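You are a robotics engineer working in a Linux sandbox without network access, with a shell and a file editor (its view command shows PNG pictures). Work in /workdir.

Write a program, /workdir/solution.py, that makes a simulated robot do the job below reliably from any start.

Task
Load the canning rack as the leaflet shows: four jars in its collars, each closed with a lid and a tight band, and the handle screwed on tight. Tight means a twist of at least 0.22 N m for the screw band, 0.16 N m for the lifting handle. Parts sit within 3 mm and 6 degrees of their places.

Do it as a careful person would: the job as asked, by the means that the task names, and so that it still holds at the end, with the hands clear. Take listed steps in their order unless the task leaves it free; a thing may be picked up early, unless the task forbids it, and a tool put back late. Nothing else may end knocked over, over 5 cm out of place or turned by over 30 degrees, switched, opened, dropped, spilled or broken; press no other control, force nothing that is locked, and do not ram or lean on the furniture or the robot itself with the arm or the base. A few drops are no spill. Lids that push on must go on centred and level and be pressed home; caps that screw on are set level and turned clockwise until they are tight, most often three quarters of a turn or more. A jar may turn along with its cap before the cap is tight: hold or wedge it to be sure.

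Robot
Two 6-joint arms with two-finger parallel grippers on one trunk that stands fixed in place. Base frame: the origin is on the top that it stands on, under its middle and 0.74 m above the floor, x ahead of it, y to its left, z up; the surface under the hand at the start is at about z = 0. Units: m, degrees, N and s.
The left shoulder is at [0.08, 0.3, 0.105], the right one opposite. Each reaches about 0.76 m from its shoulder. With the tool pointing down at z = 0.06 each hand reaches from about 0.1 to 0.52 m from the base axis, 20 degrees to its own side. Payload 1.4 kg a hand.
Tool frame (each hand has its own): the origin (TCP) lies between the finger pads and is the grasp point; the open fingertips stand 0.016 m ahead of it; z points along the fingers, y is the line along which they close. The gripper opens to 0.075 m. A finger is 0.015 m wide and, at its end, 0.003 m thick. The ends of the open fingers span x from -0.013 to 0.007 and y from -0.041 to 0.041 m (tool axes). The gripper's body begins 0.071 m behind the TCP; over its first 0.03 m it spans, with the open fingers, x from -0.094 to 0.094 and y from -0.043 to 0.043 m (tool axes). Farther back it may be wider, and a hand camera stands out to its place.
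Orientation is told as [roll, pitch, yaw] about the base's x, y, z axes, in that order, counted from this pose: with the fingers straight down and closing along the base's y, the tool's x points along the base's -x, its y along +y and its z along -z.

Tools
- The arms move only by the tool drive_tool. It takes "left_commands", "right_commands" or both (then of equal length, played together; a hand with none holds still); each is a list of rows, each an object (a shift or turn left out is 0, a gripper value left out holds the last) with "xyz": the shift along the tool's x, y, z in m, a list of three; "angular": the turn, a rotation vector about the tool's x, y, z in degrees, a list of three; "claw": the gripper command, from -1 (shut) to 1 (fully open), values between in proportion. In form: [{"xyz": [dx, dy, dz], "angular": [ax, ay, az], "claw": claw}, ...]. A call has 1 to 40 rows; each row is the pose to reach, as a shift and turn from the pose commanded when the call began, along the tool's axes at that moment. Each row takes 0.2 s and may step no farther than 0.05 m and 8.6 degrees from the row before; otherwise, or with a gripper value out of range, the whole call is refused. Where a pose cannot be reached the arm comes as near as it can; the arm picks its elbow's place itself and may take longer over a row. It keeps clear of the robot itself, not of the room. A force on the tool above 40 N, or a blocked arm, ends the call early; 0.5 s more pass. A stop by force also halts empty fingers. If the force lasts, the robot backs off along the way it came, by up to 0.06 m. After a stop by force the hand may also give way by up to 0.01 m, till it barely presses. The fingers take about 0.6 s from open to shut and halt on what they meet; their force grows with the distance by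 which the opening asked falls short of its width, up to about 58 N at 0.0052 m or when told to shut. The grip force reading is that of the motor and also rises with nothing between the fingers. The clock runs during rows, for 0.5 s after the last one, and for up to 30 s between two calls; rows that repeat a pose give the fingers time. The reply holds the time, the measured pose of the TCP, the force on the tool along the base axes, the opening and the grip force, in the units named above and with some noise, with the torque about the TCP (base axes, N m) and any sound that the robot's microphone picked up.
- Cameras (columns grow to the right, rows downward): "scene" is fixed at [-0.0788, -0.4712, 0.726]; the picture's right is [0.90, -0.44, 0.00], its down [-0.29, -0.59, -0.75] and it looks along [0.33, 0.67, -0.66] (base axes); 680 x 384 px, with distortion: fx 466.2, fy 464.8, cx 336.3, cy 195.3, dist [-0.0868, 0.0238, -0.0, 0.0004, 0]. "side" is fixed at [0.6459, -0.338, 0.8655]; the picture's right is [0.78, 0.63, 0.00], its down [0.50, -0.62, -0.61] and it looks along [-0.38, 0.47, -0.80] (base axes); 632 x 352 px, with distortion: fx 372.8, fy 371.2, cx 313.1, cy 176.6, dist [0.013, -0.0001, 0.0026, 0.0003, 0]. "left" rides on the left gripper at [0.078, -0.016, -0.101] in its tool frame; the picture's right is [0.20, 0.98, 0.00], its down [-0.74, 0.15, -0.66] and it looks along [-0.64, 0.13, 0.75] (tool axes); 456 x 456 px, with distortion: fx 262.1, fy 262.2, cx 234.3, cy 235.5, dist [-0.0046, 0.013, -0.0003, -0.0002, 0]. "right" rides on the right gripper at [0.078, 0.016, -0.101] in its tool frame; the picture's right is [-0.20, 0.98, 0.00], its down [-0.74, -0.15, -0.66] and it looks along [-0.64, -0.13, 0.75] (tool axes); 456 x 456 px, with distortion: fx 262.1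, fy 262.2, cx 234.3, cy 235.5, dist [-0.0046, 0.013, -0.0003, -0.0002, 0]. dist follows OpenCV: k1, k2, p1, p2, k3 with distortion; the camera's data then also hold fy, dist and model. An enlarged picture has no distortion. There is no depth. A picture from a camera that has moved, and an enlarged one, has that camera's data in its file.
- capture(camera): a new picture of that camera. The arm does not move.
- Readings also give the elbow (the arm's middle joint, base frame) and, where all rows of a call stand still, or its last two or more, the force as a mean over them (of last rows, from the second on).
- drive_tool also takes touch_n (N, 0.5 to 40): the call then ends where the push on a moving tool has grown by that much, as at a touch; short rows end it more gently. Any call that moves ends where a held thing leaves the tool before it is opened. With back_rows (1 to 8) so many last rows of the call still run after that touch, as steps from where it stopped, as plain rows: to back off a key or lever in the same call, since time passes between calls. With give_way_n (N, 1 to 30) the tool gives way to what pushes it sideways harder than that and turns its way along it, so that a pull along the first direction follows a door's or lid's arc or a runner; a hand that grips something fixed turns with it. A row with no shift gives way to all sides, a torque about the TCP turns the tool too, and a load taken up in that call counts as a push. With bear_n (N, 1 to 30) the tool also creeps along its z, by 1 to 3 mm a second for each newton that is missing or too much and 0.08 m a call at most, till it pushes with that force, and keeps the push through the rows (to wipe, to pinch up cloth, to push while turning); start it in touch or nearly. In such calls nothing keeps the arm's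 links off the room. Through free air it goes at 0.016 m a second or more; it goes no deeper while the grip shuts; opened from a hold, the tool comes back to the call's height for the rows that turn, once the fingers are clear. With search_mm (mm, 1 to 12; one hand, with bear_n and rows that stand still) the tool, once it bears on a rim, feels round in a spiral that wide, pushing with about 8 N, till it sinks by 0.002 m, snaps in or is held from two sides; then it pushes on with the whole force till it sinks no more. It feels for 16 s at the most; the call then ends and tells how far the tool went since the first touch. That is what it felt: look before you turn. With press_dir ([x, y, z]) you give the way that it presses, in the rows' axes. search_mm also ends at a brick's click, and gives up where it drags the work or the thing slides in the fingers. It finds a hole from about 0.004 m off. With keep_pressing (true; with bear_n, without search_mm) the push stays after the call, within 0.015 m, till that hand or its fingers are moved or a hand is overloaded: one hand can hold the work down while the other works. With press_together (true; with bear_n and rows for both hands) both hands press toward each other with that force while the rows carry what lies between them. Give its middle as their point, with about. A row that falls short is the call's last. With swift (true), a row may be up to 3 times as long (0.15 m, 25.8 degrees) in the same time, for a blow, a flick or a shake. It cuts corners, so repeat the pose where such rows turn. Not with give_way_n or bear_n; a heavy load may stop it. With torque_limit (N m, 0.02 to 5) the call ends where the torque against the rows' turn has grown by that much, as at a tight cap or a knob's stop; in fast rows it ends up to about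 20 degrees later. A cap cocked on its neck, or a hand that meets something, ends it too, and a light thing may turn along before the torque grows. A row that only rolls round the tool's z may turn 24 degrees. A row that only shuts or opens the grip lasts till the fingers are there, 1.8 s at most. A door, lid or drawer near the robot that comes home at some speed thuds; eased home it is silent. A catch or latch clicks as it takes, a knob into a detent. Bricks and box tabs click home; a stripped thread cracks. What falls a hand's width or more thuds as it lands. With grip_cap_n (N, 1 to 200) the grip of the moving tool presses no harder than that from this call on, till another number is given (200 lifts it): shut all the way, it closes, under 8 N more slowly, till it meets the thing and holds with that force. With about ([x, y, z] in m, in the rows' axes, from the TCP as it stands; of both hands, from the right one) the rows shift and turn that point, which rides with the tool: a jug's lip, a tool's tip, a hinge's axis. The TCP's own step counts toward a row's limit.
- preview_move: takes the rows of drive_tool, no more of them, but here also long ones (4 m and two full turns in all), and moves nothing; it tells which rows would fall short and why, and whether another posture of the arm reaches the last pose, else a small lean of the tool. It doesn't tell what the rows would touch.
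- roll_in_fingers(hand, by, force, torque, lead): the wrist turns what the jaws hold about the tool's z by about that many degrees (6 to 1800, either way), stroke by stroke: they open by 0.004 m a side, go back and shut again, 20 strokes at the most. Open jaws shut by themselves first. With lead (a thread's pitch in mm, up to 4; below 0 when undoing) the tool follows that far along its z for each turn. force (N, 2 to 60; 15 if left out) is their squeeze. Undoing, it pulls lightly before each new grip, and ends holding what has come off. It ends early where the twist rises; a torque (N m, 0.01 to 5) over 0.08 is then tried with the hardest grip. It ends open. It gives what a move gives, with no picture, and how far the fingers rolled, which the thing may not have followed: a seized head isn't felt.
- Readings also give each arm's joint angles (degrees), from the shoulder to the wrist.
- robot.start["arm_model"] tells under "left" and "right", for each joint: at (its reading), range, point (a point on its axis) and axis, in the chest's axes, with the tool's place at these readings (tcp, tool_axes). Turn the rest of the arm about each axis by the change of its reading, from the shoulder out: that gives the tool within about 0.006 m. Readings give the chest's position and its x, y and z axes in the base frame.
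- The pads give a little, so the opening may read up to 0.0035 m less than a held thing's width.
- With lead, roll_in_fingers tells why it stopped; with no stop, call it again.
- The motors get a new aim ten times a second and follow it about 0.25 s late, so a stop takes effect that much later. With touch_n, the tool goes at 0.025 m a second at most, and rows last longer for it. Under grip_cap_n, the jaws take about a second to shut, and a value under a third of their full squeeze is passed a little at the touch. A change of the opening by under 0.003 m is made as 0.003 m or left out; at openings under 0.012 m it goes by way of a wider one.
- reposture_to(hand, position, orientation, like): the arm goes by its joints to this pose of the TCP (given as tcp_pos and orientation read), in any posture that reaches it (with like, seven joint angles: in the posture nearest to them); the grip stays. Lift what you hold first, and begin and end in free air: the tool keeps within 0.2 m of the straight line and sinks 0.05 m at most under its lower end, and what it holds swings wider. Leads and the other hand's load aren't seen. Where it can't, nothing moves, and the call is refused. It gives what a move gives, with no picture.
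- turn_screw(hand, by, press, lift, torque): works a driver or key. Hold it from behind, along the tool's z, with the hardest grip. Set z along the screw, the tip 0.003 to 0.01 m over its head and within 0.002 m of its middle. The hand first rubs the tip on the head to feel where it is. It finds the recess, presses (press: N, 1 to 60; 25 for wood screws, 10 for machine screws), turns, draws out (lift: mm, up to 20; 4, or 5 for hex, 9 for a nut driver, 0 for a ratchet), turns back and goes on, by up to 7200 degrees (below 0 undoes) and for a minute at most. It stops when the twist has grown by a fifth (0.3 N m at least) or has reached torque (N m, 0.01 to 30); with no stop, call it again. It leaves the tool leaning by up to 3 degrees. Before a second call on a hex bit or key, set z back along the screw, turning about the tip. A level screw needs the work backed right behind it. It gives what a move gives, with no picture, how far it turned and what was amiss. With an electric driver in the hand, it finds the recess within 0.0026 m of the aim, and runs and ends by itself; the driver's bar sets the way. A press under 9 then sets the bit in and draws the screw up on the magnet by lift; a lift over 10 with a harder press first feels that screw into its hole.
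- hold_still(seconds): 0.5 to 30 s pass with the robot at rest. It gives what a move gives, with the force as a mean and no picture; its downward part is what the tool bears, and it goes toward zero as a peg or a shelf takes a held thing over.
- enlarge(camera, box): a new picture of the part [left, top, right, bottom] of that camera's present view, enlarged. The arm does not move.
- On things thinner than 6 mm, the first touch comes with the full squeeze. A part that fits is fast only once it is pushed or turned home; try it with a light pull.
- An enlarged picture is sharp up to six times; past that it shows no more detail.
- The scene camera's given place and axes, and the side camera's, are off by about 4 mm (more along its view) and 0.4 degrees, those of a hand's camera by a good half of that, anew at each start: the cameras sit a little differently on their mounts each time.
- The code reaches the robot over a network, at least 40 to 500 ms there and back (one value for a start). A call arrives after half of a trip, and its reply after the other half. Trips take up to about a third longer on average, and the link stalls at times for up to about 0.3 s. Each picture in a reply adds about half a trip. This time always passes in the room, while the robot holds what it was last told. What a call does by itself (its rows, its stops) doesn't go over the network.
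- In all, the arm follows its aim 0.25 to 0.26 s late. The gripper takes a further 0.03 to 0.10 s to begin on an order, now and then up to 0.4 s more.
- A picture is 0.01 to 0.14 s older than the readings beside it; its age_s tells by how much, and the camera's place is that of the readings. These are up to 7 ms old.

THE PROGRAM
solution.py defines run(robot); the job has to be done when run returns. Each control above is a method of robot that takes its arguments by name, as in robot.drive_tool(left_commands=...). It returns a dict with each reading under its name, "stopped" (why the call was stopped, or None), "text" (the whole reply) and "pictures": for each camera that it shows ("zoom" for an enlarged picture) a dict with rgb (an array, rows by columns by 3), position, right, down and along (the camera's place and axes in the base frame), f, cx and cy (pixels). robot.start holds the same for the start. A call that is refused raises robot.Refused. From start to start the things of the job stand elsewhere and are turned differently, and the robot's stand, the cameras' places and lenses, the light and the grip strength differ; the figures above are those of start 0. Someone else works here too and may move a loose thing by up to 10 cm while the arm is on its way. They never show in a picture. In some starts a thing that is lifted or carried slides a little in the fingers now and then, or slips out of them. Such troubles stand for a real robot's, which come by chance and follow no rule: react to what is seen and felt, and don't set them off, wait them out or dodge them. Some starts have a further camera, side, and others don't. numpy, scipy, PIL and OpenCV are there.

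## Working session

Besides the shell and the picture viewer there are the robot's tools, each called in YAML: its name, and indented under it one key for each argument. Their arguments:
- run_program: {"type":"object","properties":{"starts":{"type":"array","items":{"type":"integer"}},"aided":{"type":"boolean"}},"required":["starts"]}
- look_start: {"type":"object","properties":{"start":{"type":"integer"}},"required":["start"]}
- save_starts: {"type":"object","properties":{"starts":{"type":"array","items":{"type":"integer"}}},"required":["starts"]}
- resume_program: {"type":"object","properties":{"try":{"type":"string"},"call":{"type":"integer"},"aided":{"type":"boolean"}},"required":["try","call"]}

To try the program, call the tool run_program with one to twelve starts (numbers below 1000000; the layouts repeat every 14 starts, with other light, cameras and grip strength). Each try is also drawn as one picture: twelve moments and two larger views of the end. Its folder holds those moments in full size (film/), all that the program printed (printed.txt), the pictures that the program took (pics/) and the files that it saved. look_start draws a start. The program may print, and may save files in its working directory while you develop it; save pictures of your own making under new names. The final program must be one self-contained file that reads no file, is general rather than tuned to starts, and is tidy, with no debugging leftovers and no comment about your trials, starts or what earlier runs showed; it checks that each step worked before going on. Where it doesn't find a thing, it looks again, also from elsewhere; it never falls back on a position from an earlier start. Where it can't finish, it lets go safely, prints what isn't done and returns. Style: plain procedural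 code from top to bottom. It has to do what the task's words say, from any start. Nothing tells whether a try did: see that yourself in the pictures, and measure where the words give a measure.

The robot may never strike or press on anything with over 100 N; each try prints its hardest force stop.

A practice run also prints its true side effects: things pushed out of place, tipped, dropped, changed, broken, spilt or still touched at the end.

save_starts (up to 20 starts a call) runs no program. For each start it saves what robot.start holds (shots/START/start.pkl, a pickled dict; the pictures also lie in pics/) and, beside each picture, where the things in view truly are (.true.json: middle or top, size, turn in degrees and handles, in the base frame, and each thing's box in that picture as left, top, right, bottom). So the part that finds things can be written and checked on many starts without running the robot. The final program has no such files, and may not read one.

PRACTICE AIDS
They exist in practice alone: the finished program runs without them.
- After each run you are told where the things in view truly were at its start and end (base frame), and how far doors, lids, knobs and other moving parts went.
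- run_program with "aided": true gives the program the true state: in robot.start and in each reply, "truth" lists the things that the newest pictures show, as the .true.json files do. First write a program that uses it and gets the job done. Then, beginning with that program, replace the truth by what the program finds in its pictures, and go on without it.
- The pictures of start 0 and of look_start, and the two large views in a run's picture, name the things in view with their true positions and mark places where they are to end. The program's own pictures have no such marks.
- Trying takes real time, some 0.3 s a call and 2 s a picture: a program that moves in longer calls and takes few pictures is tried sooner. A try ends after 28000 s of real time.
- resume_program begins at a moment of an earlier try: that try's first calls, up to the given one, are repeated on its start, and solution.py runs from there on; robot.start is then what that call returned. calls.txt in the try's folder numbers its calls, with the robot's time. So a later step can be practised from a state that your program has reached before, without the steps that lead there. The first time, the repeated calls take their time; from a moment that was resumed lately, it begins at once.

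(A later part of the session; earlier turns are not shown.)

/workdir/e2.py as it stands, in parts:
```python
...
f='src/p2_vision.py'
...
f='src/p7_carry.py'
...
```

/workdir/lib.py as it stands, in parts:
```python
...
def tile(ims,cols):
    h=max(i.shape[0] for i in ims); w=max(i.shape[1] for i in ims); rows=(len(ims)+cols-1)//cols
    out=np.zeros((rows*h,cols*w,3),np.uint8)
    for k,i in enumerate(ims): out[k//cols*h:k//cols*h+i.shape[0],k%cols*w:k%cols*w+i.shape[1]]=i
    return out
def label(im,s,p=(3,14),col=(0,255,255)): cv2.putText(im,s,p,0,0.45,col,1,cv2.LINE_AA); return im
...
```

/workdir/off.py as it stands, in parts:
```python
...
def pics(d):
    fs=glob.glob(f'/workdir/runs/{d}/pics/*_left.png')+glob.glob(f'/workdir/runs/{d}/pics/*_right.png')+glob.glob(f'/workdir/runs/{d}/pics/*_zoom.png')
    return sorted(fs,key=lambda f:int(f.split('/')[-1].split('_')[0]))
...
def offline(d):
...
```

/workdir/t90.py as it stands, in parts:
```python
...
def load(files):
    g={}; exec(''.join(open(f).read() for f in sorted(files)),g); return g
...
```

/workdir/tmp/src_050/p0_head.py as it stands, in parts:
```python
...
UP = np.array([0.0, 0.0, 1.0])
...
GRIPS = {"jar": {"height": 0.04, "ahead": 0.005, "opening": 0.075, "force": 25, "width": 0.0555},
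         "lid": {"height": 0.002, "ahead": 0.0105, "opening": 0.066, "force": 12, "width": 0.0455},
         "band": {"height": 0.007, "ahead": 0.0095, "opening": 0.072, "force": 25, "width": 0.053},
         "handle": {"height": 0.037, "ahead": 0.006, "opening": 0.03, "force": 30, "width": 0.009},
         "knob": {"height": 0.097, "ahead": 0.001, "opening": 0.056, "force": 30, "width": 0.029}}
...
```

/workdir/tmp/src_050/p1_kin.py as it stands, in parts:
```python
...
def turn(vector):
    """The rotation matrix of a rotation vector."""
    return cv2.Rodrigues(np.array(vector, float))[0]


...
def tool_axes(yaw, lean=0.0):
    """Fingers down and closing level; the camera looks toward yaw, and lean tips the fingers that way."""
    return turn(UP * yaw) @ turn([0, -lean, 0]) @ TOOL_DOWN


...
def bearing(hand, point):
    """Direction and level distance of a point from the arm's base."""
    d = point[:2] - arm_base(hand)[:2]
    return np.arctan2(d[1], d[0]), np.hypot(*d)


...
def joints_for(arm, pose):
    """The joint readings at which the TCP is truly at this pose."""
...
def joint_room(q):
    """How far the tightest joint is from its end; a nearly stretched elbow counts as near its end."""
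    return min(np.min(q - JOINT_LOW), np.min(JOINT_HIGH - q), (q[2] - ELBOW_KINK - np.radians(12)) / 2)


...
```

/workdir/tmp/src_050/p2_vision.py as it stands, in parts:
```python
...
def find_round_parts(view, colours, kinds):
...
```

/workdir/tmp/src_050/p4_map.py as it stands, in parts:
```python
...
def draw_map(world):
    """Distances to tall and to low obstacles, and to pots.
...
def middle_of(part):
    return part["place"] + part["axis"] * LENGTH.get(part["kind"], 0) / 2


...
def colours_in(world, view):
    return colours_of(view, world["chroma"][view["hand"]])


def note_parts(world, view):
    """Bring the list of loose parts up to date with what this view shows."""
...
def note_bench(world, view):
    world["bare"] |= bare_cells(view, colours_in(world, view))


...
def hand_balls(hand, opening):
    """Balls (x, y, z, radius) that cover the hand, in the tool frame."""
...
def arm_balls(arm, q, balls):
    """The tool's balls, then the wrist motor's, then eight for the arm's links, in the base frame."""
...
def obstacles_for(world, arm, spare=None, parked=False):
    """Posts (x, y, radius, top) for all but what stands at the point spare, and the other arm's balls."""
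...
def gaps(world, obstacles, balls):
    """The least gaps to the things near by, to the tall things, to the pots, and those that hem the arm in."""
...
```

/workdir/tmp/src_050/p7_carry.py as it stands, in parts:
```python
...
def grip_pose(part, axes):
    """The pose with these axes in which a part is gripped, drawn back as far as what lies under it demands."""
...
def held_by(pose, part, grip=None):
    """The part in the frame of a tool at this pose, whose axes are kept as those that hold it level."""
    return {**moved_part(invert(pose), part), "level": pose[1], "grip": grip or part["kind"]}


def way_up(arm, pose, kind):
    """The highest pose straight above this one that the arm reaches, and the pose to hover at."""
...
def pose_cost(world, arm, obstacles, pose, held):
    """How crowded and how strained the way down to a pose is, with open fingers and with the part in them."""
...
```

View /workdir/runs/050_start73/film.png

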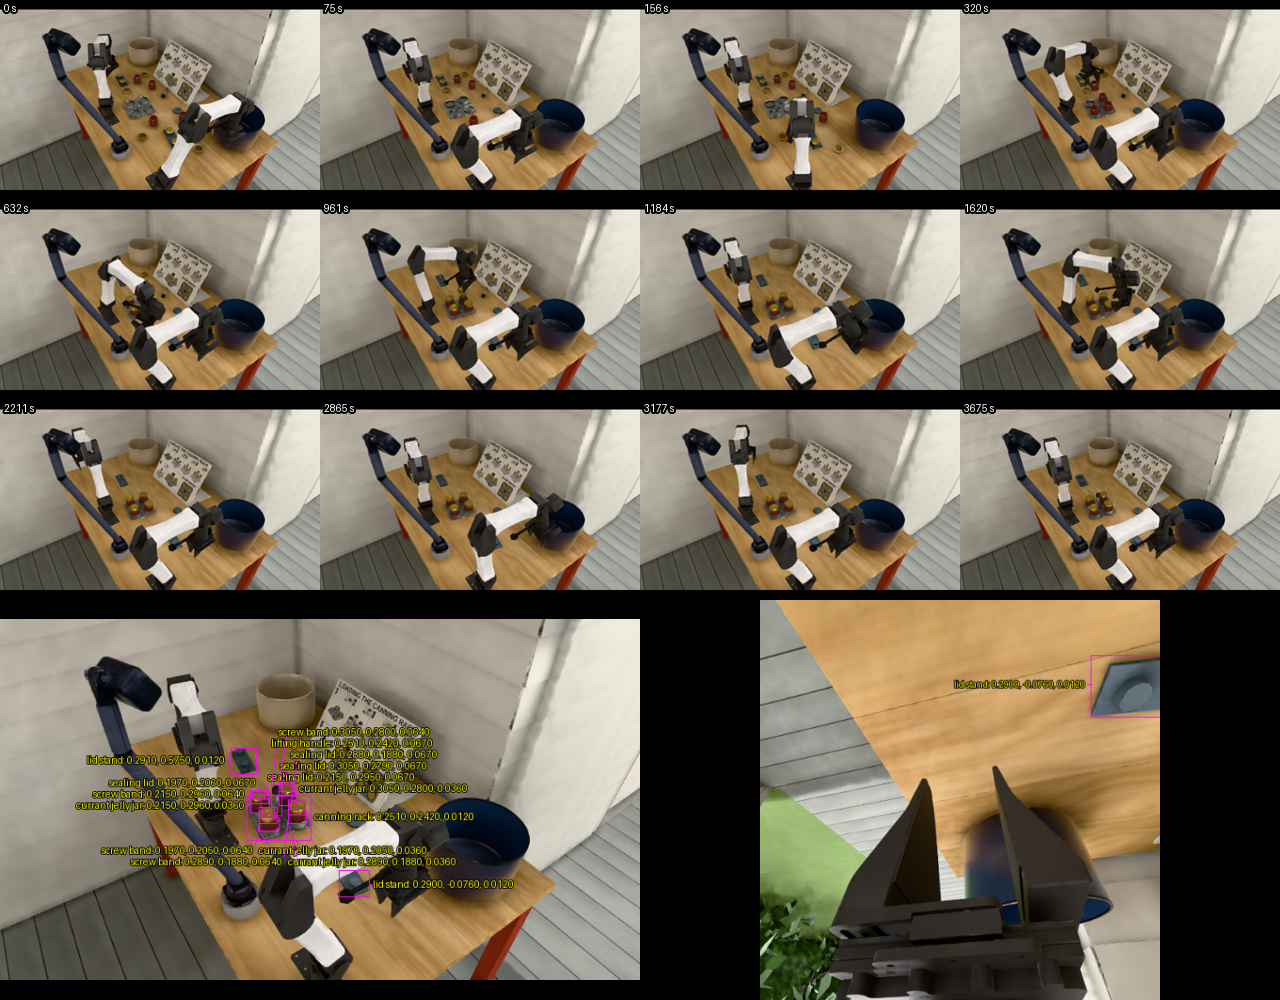

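```bash
cd /workdir && cat > w2.py <<'E'
from off import *
import time
def explain(w,part,leans,rolls=np.arange(-112,113,16),top=6):
    out=[]
    for arm in w['arms'].values():
        obs=obstacles_for(w,arm,part['place'],parked=True)
        for lean in leans:
            held=held_by(grip_pose(part,tool_axes(0,np.radians(lean))),part)
            yaw=bearing(arm['hand'],part['place'])[0]-np.arctan2(-held['level'][0,1],held['level'][1,1])
            for roll in rolls:
                axes=turn(UP*(yaw+np.radians(roll)))@held['level']; pose=(part['place']-axes@middle_of(held),axes)
                q=joints_for(arm,pose); c=pose_cost(w,arm,obs,pose,held)
                g=np.array(gaps(w,obs,arm_balls(arm,q,hand_balls(arm['hand'],GRIPS[part['kind']]['opening']))))*1000
                ab,ho=way_up(arm,pose,part['kind'])
                gs=[np.round(np.array(gaps(w,obs,arm_balls(arm,joints_for(arm,e),hand_balls(arm['hand'],0.075))))*1000) for e in (ab,ho) if e is not None]
                out.append((c,-joint_room(q),arm['hand'],lean,roll,np.round(np.degrees(q)),np.round(g),gs))
    for o in sorted(out,key=lambda o:o[:2])[:top]: print(round(o[0],1),round(-o[1],2),*o[2:])
if __name__=='__main__':
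    w=pickle.load(open('tmp/w_050_start74.pkl','rb'))
    jar=[p for p in w['parts'] if p['kind']=='jar' and p['place'][1]>0.3][0]
    w['load']=['jar']*3+['collar']
    print(w['arms']['left']['errors'])
    explain(w,jar,[0,10,-10,20,28,36]); print()
    explain(w,jar,[-20,-30,-40,45],np.arange(-180,180,15),12)
E
python w2.py; ls runs/050_start73/film runs/050_start66/film; python - <<'E'
import cv2,glob,numpy as np
fs=sorted(glob.glob('/workdir/runs/050_start73/film/*'))
ims=[cv2.imread(f) for f in fs]; print([i.shape for i in ims][:3])
sel=[ims[k] for k in (5,6,7,8,9,10)]
cv2.imwrite('/workdir/tmp/f73.png',np.vstack([np.hstack(sel[i:i+2]) for i in (0,2,4)]))
E
```

```text
[ 0.001 -0.     0.004  0.058  0.003  0.01  -0.002 -0.011  0.005  0.    -0.001  0.002  0.001  0.001 -0.    -0.    -0.   ]
22.8 0.34 left -10 32 [ 39. -23. 143.  66.   2. -17.] [ -6. 145. 110. -13.] [array([ 11., 145., 131.,  -8.]), array([ 37., 172., 159.,  19.])]
24.8 0.3 left -10 48 [ 47. -25. 145.  66.   3. -25.] [  1. 159. 124.  -9.] [array([  1., 159., 143., -19.]), array([ 27., 184., 169.,   8.])]
26.2 0.1 left 0 48 [ 40. -36. 147.  66.  -1. -32.] [ -2. 147. 112. -19.] [array([ -0., 147., 127., -18.]), array([  5., 152., 136., -11.])]
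30.0 0.13 left 0 32 [ 35. -35. 147.  65.  -1. -21.] [-14. 128.  93. -10.] [array([ 12., 128., 115.,  -4.]), array([ 12., 128., 115.,  -4.])]
43.2 0.3 left -10 -48 [  1. -25. 145.  66.  -5.  24.] [-10. 130. 110. -26.] [array([  1., 130., 127., -22.]), array([ 27., 156., 155.,   7.])]
44.8 0.24 left -10 64 [ 54. -28. 146.  67.   5. -33.] [ -8. 149. 133. -25.] [array([ -8., 149., 133., -28.]), array([ 22., 177., 164.,   4.])]

12.5 0.28 left -40 30 [ 43.  11. 133.  72.   6.  -9.] [  7. 172. 152.  -8.] [array([  9., 172., 152.,  -9.]), array([91., 27., 31., 65.])]
13.4 0.33 left -30 30 [ 42.   0. 136.  69.   5. -11.] [ 10. 173. 149. -10.] [array([ 10., 173., 153., -10.]), array([90., 44., 67., 66.])]
15.7 0.27 left -40 15 [ 33.  12. 132.  73.   3.  -5.] [ -2. 180. 162.  -8.] [array([ 20., 180., 162.,  -7.]), array([88., 39., 37., 57.])]
16.1 0.27 left -40 0 [ 24.  13. 131.  73.  -1.  -1.] [  6. 164. 161. -13.] [array([ 12., 164., 161., -12.]), array([89., 18., 67., 53.])]
17.1 0.36 left -20 30 [ 40. -11. 140.  67.   4. -13.] [  5. 163. 128. -14.] [array([ 11., 163., 146.,  -9.]), array([ 90.,  68., 104.,  75.])]
19.7 0.32 left -30 15 [ 33.   2. 135.  70.   2.  -6.] [ 13. 179. 145. -17.] [array([ 20., 179., 155.,  -7.]), array([90., 56., 69., 57.])]
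25.4 0.29 left -40 45 [ 53.   9. 135.  71.   9. -13.] [ -1. 167. 144. -12.] [array([ -1., 167., 144., -19.]), array([90., 52., 48., 75.])]
26.1 0.36 left -20 45 [ 49. -13. 141.  67.   6. -19.] [  1. 168. 137.  -9.] [array([  1., 168., 145., -20.]), array([ 90.,  78., 109.,  92.])]
27.1 0.33 left -30 45 [ 51.  -2. 138.  69.   8. -16.] [  0. 167. 144. -10.] [array([  0., 167., 144., -20.]), array([91., 58., 74., 80.])]
28.3 0.32 left -30 0 [ 24.   2. 135.  70.  -1.  -1.] [ 10. 175. 140. -24.] [array([ 31., 175., 151., -14.]), array([90., 28., 95., 49.])]
33.3 0.27 left -40 -15 [ 14.  12. 132.  73.  -4.   3.] [-10. 146. 151. -17.] [array([ -3., 146., 151., -16.]), array([ 66., -33., 121.,  50.])]
33.4 0.36 left -20 15 [ 32. -10. 139.  67.   2.  -7.] [  0. 156. 121. -25.] [array([ 21., 156., 140.,  -5.]), array([ 90.,  77., 107.,  62.])]
runs/050_start66/film:
00_0s.png
01_35s.png
02_59s.png
03_91s.png
04_130s.png
05_183s.png
06_229s.png
07_325s.png
08_404s.png
09_561s.png
10_659s.png
11_733s.png

runs/050_start73/film:
00_0s.png
01_75s.png
02_156s.png
03_320s.png
04_632s.png
05_961s.png
06_1184s.png
07_1620s.png
08_2211s.png
09_2865s.png
10_3177s.png
11_3675s.png
[(400, 640, 3), (400, 640, 3), (400, 640, 3)]
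```

View /workdir/tmp/f73.png

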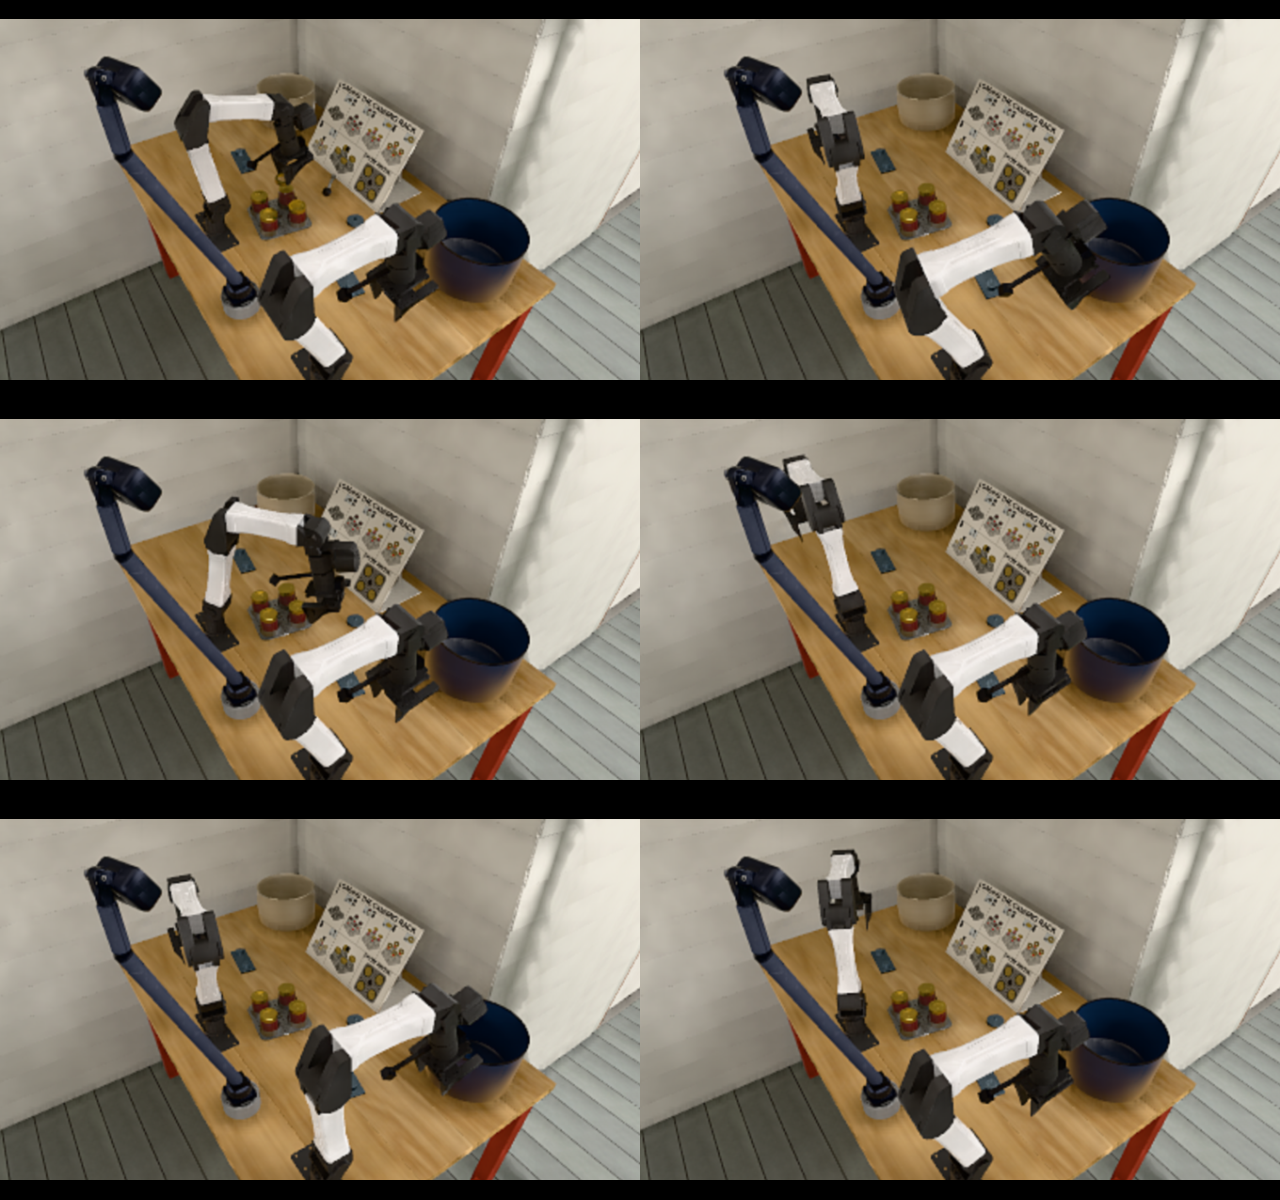

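```bash
cd /workdir && python - <<'E'
from off import *
d='050_start73'
fs=pics(d); print(len(fs))
z=[i for i,f in enumerate(fs) if f.endswith('zoom.png')]
print([fs[i].split('/')[-1][:-9] for i in z[-25:]])
print([f.split('/')[-1][:-4] for f in fs[-25:]])
ims=[label(cv2.resize(cv2.imread(f),(300,300)),f.split('/')[-1]) for f in fs[-20:]]
cv2.imwrite('tmp/f73.png',tile(ims,5))
E
```

```text
945
['622', '630', '652', '673', '1463', '2054', '2176', '2306', '2392', '2408', '2420', '2423', '2424', '2431', '2434', '2437', '2440', '2441', '2451', '2456', '2464', '2473', '2483', '2491', '2500']
['2379_right', '2381_right', '2383_right', '2385_right', '2387_right', '2389_right', '2392_zoom', '2408_zoom', '2420_zoom', '2421_left', '2423_zoom', '2424_zoom', '2431_zoom', '2434_zoom', '2437_zoom', '2438_left', '2440_zoom', '2441_zoom', '2451_zoom', '2456_zoom', '2464_zoom', '2473_zoom', '2483_zoom', '2491_zoom', '2500_zoom']
```

View /workdir/tmp/f73.png

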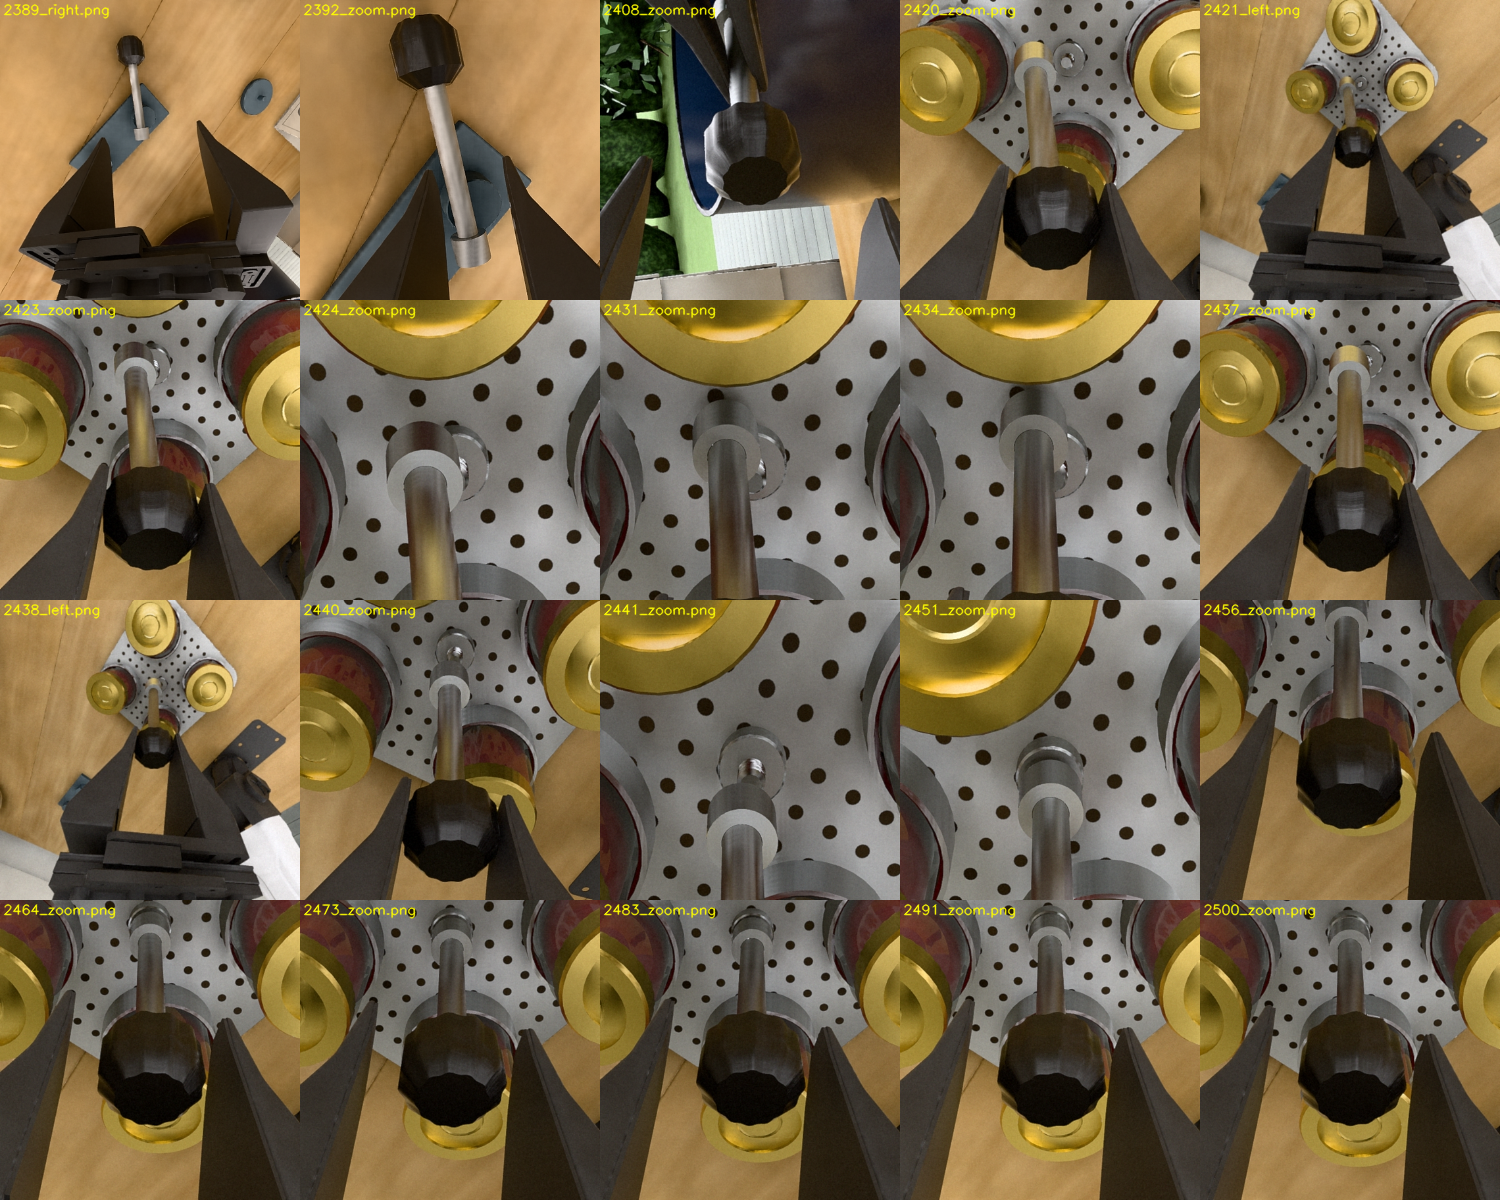

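```bash
cd /workdir; cat src/p5_calib.py | sed -n 45,97p; cat > w3.py <<'E'
from w2 import *
w=pickle.load(open('tmp/w_050_start66.pkl','rb')); o=offline('050_start66')
fs=[f for f in pics('050_start66') if not f.endswith('zoom.png')]
w['load']=['lid']*3+['jar']; w['lost']={'lid'}; w['parts']=[p for p in w['parts'] if p['kind'] in('band','handle')]
ims=[]
for f in fs[-40:]:
    v=cal(raw(f),o['errors']); note_bench(w,v); 
    c=colours_in(w,v); ps=find_round_parts(v,c,['lid','upturned lid'])
    ps=[p for p in ps if p['place'][0]>0.4]
    if ps: print(v['name'],[(p['kind'],np.round(p['place'],3),round(p['score'],2)) for p in ps]); ims.append(label(bgr(v),v['name']))
    note_parts(w,v)
draw_map(w)
pickle.dump(w,open('tmp/w66b.pkl','wb'))
cv2.imwrite('tmp/f66.png',tile(ims[:6],3))
for p in w['parts']:
    if p['kind'].endswith('lid'):
        print(p['kind'],p['place']); explain(w,p,[0,10,-10,20,28,36],top=4); print(); explain(w,p,[42,50,58],np.arange(-180,180,15),8)
E
python w3.py
```

```text
def sight_rack_all_round(world, arm):
    """Sightings of the rack from five poses, or at a pinch four, that agree with each other; else None."""
    sightings = []
    for count in range(15):
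        travel(world, arm, calibration_views(arm, world["rack"][0])[count % 5])
        drive(arm, [{}])
        view = look(arm)
        seen = sight_rack(view, world["rack"][0], 0.2, world["rack"], False)
        if seen is None:
            continue
        world["rack"] = levelled(seen)
        sightings = sightings[-4:] + [(view["read"], compose(invert(view["pose"]), seen))]
        for agreeing in [sightings] * (len(sightings) == 5) + list(combinations(sightings, 4)) * (count > 8):
            if fit_errors({arm["hand"]: agreeing}, world["rack"])[2] < 1.5:
                return agreeing
    return None


def feel_bench(world, arm):
    """The read pose at which the open fingers touch a free spot of the bench, or None if they do not."""
    spot = upright("band", free_spot(world, [arm], "band"))
    cost, pose = best_pose(world, arm, held_by(grip_pose(spot, TOOL_DOWN), spot), spot["place"])
    if cost > 3:
        return None
    travel(world, arm, way_up(arm, pose, "band")[1], OPENING)
    left = lower(arm, raised(pose, -0.008), 0.02, 0.015)
    touch = read_pose(arm["reply"], arm["hand"])
    rise(arm, "band")
    return touch if 0.001 < left < 0.015 else None


def adopt_errors(world, touches=()):
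    """Fit the arms' errors and the rack's pose to the sightings. Returns whether they fit well."""
    errors, rack, misfit = fit_errors(world["sightings"], world["rack"], touches)
    if misfit < 1.5:
        world["rack"] = rack
        for hand in HANDS:
            world["arms"][hand]["errors"] = errors[hand]
    return misfit < 1.5


def calibrate(world):
    """Find both arms' errors on the rack. An arm looks anew if the rack was moved since its turn."""
    world["sightings"] = {}
    for hand in sorted(HANDS, key=lambda hand: bearing(hand, world["rack"][0])[1]) * 3:
        found = sight_rack_all_round(world, world["arms"][hand])
        if found:
            world["sightings"][hand] = found
        if len(world["sightings"]) == 2 and adopt_errors(world):
            return True
    return False
337_right [('lid', array([ 0.539, -0.6  , -0.   ]), np.float64(0.61)), ('lid', array([ 0.497, -0.571,  0.024]), np.float64(0.6))]
339_right [('upturned lid', array([ 0.513, -0.177,  0.   ]), np.float64(0.82))]
351_left [('upturned lid', array([ 0.506, -0.174,  0.   ]), np.float64(0.75))]
354_right [('upturned lid', array([ 0.518, -0.175,  0.   ]), np.float64(0.89))]
364_right [('upturned lid', array([ 0.526, -0.175,  0.   ]), np.float64(0.83))]
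372_right [('lid', array([ 0.459, -0.309,  0.   ]), np.float64(0.5))]
374_right [('lid', array([ 0.441, -0.311, -0.   ]), np.float64(0.47))]
380_right [('upturned lid', array([ 0.519, -0.179,  0.   ]), np.float64(0.7))]
382_right [('upturned lid', array([ 0.522, -0.175,  0.   ]), np.float64(0.81)), ('lid', array([ 0.418, -0.297,  0.024]), np.float64(0.49))]
384_right [('lid', array([ 0.604, -0.398,  0.   ]), np.float64(0.6)), ('lid', array([ 0.599, -0.463,  0.   ]), np.float64(0.51)), ('lid', array([ 0.734, -0.42 ,  0.   ]), np.float64(0.54)), ('lid', array([ 0.732, -0.503,  0.   ]), np.float64(0.46)), ('upturned lid', array([ 0.526, -0.173,  0.   ]), np.float64(0.79)), ('lid', array([ 0.576, -0.389,  0.024]), np.float64(0.55)), ('lid', array([ 0.422, -0.305,  0.024]), np.float64(0.49)), ('lid', array([ 0.693, -0.412,  0.024]), np.float64(0.53))]
386_right [('lid', array([ 0.615, -0.442,  0.   ]), np.float64(0.5)), ('lid', array([ 0.581, -0.446,  0.024]), np.float64(0.51))]
400_left [('lid', array([ 0.448, -0.322,  0.   ]), np.float64(0.54)), ('lid', array([ 0.412, -0.284,  0.024]), np.float64(0.53))]
414_right [('lid', array([ 0.543, -0.603,  0.   ]), np.float64(0.55)), ('lid', array([ 0.501, -0.571,  0.024]), np.float64(0.52))]
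422_right [('lid', array([ 0.69 , -0.311,  0.   ]), np.float64(0.47)), ('upturned lid', array([ 0.52 , -0.177,  0.   ]), np.float64(0.72)), ('lid', array([ 0.645, -0.305,  0.024]), np.float64(0.45))]
424_right [('lid', array([ 0.74 , -0.327,  0.   ]), np.float64(0.58)), ('lid', array([ 0.722, -0.214,  0.   ]), np.float64(0.48)), ('lid', array([ 0.42 , -0.302,  0.024]), np.float64(0.53)), ('lid', array([ 0.697, -0.321,  0.024]), np.float64(0.52))]
426_right [('lid', array([ 0.54 , -0.596,  0.   ]), np.float64(0.56)), ('lid', array([ 0.514, -0.577,  0.024]), np.float64(0.49)), ('lid', array([ 0.423, -0.315,  0.024]), np.float64(0.49))]
428_right [('lid', array([ 0.55 , -0.591,  0.   ]), np.float64(0.55)), ('lid', array([ 0.517, -0.584,  0.024]), np.float64(0.48))]
upturned lid [ 0.518 -0.175  0.   ]
6.6 0.65 right 36 -16 [ 18.  27. 101.  21.  13.  16.] [ 32.  -1. 191. 220.] [array([ 95.,  -1., 192., 222.]), array([ 79.,  36., 199., 211.])]
9.7 0.26 right -10 112 [  24.   46.   68.   67.   12. -103.] [  9. -12. 128. 220.] [array([ 76., -12., 142., 203.]), array([ 98.,  18., 154., 196.])]
11.4 0.67 right 36 0 [ 15.  27. 102.  19.   2.   1.] [ 23. -14. 189. 219.] [array([ 83., -16., 190., 213.]), array([ 70.,  23., 208., 198.])]
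11.7 0.61 right 36 -32 [20. 30. 96. 27. 23. 32.] [ 22. -16. 183. 222.] [array([ 99., -19., 188., 225.]), array([ 89.,  21., 189., 217.])]

1.7 0.81 right 50 -15 [ 20.  21. 119.  -5.  17.  14.] [ 27.  29. 197. 210.] [array([ 65.,  29., 199., 216.]), array([ 37.,  90., 220., 201.])]
1.7 0.39 left 58 15 [-50.  52.  71.  -1. -16. -12.] [ 26.  20. 178. 106.] [array([ 72.,  17., 174., 106.]), array([ 48.,  89., 171., 107.])]
1.7 0.3 left 58 30 [-54.  57.  60.  10. -31. -24.] [ 28.  30. 193. 107.] [array([ 57.,  29., 190., 107.]), array([ 17., 108., 206., 108.])]
1.7 0.76 right 50 -30 [ 24.  24. 113.   3.  30.  28.] [ 31.  17. 193. 216.] [array([ 79.,  16., 190., 221.]), array([ 45.,  75., 199., 208.])]
1.8 0.82 right 58 -15 [ 21.  20. 128. -21.  19.  12.] [ 20.  40. 202. 199.] [array([ 51.,  40., 203., 211.]), array([ 17., 122., 239., 175.])]
1.9 0.84 right 58 -30 [ 26.  23. 122. -11.  35.  25.] [ 36.  31. 193. 212.] [array([ 66.,  30., 191., 218.]), array([ 24., 110., 209., 200.])]
1.9 0.69 right 58 -45 [ 29.  28. 111.   6.  49.  43.] [ 27.  21. 157. 223.] [array([ 93.,  19., 175., 225.]), array([ 71.,  91., 174., 209.])]
1.9 0.13 left 50 30 [-52.  65.  40.  30. -26. -26.] [ 30.  16. 193. 107.] [array([ 37.,  15., 188., 107.]), array([ 38.,  74., 197., 107.])]
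```

View /workdir/tmp/f66.png

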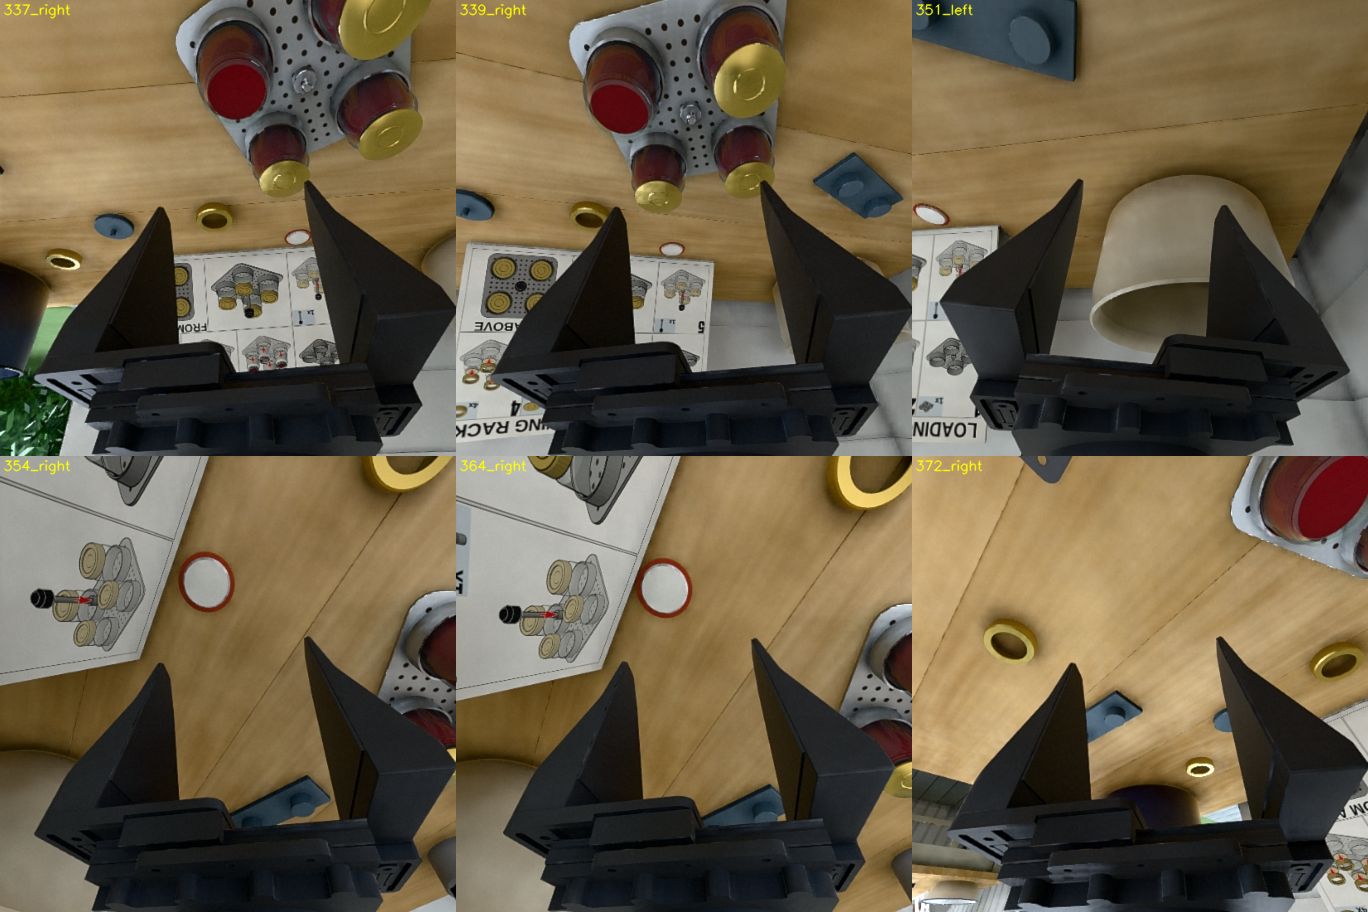

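```bash
cd /workdir; cmp solution.py tmp/solution_050.py && echo same; ls runs/050_start66/pics | grep -E "^3[2-6].*png" | tr '\n' ' '; sed -n 285,322p runs/050_start66/calls.txt | tr '\n' ';'; python - <<'E'
from off import *
fs=[f for f in pics('050_start66') if 325<=int(f.split('/')[-1].split('_')[0])<=367]
cv2.imwrite('tmp/f66.png',tile([label(cv2.resize(cv2.imread(f),(300,300)),f.split('/')[-1]) for f in fs],5))
E
```

```text
same
320_right.png 323_zoom.png 337_right.png 339_right.png 343_left.png 345_left.png 347_left.png 349_left.png 351_left.png 354_right.png 358_zoom.png 364_right.png 367_right.png 369_right.png 285 532.5 s drive_tool;286 533.8 s drive_tool;287 536.4 s drive_tool;288 538.9 s drive_tool;289 543.5 s drive_tool;290 545.3 s drive_tool;291 547.9 s drive_tool;292 548.3 s capture;293 551.6 s drive_tool;294 552.0 s capture;295 561.4 s drive_tool;296 562.9 s drive_tool;297 563.3 s capture;298 566.7 s drive_tool;299 567.0 s capture;300 570.1 s drive_tool;301 570.6 s capture;302 573.7 s drive_tool;303 574.0 s capture;304 577.3 s drive_tool;305 577.6 s capture;306 582.2 s drive_tool;307 589.9 s drive_tool;308 590.3 s capture;309 592.6 s drive_tool;310 594.5 s drive_tool;311 594.9 s enlarge;312 596.4 s drive_tool;313 598.4 s drive_tool;314 603.4 s drive_tool;315 605.1 s drive_tool;316 607.5 s drive_tool;317 607.8 s capture;318 617.1 s drive_tool;319 619.3 s drive_tool;320 619.6 s capture;321 622.5 s drive_tool;322 622.9 s capture;
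```

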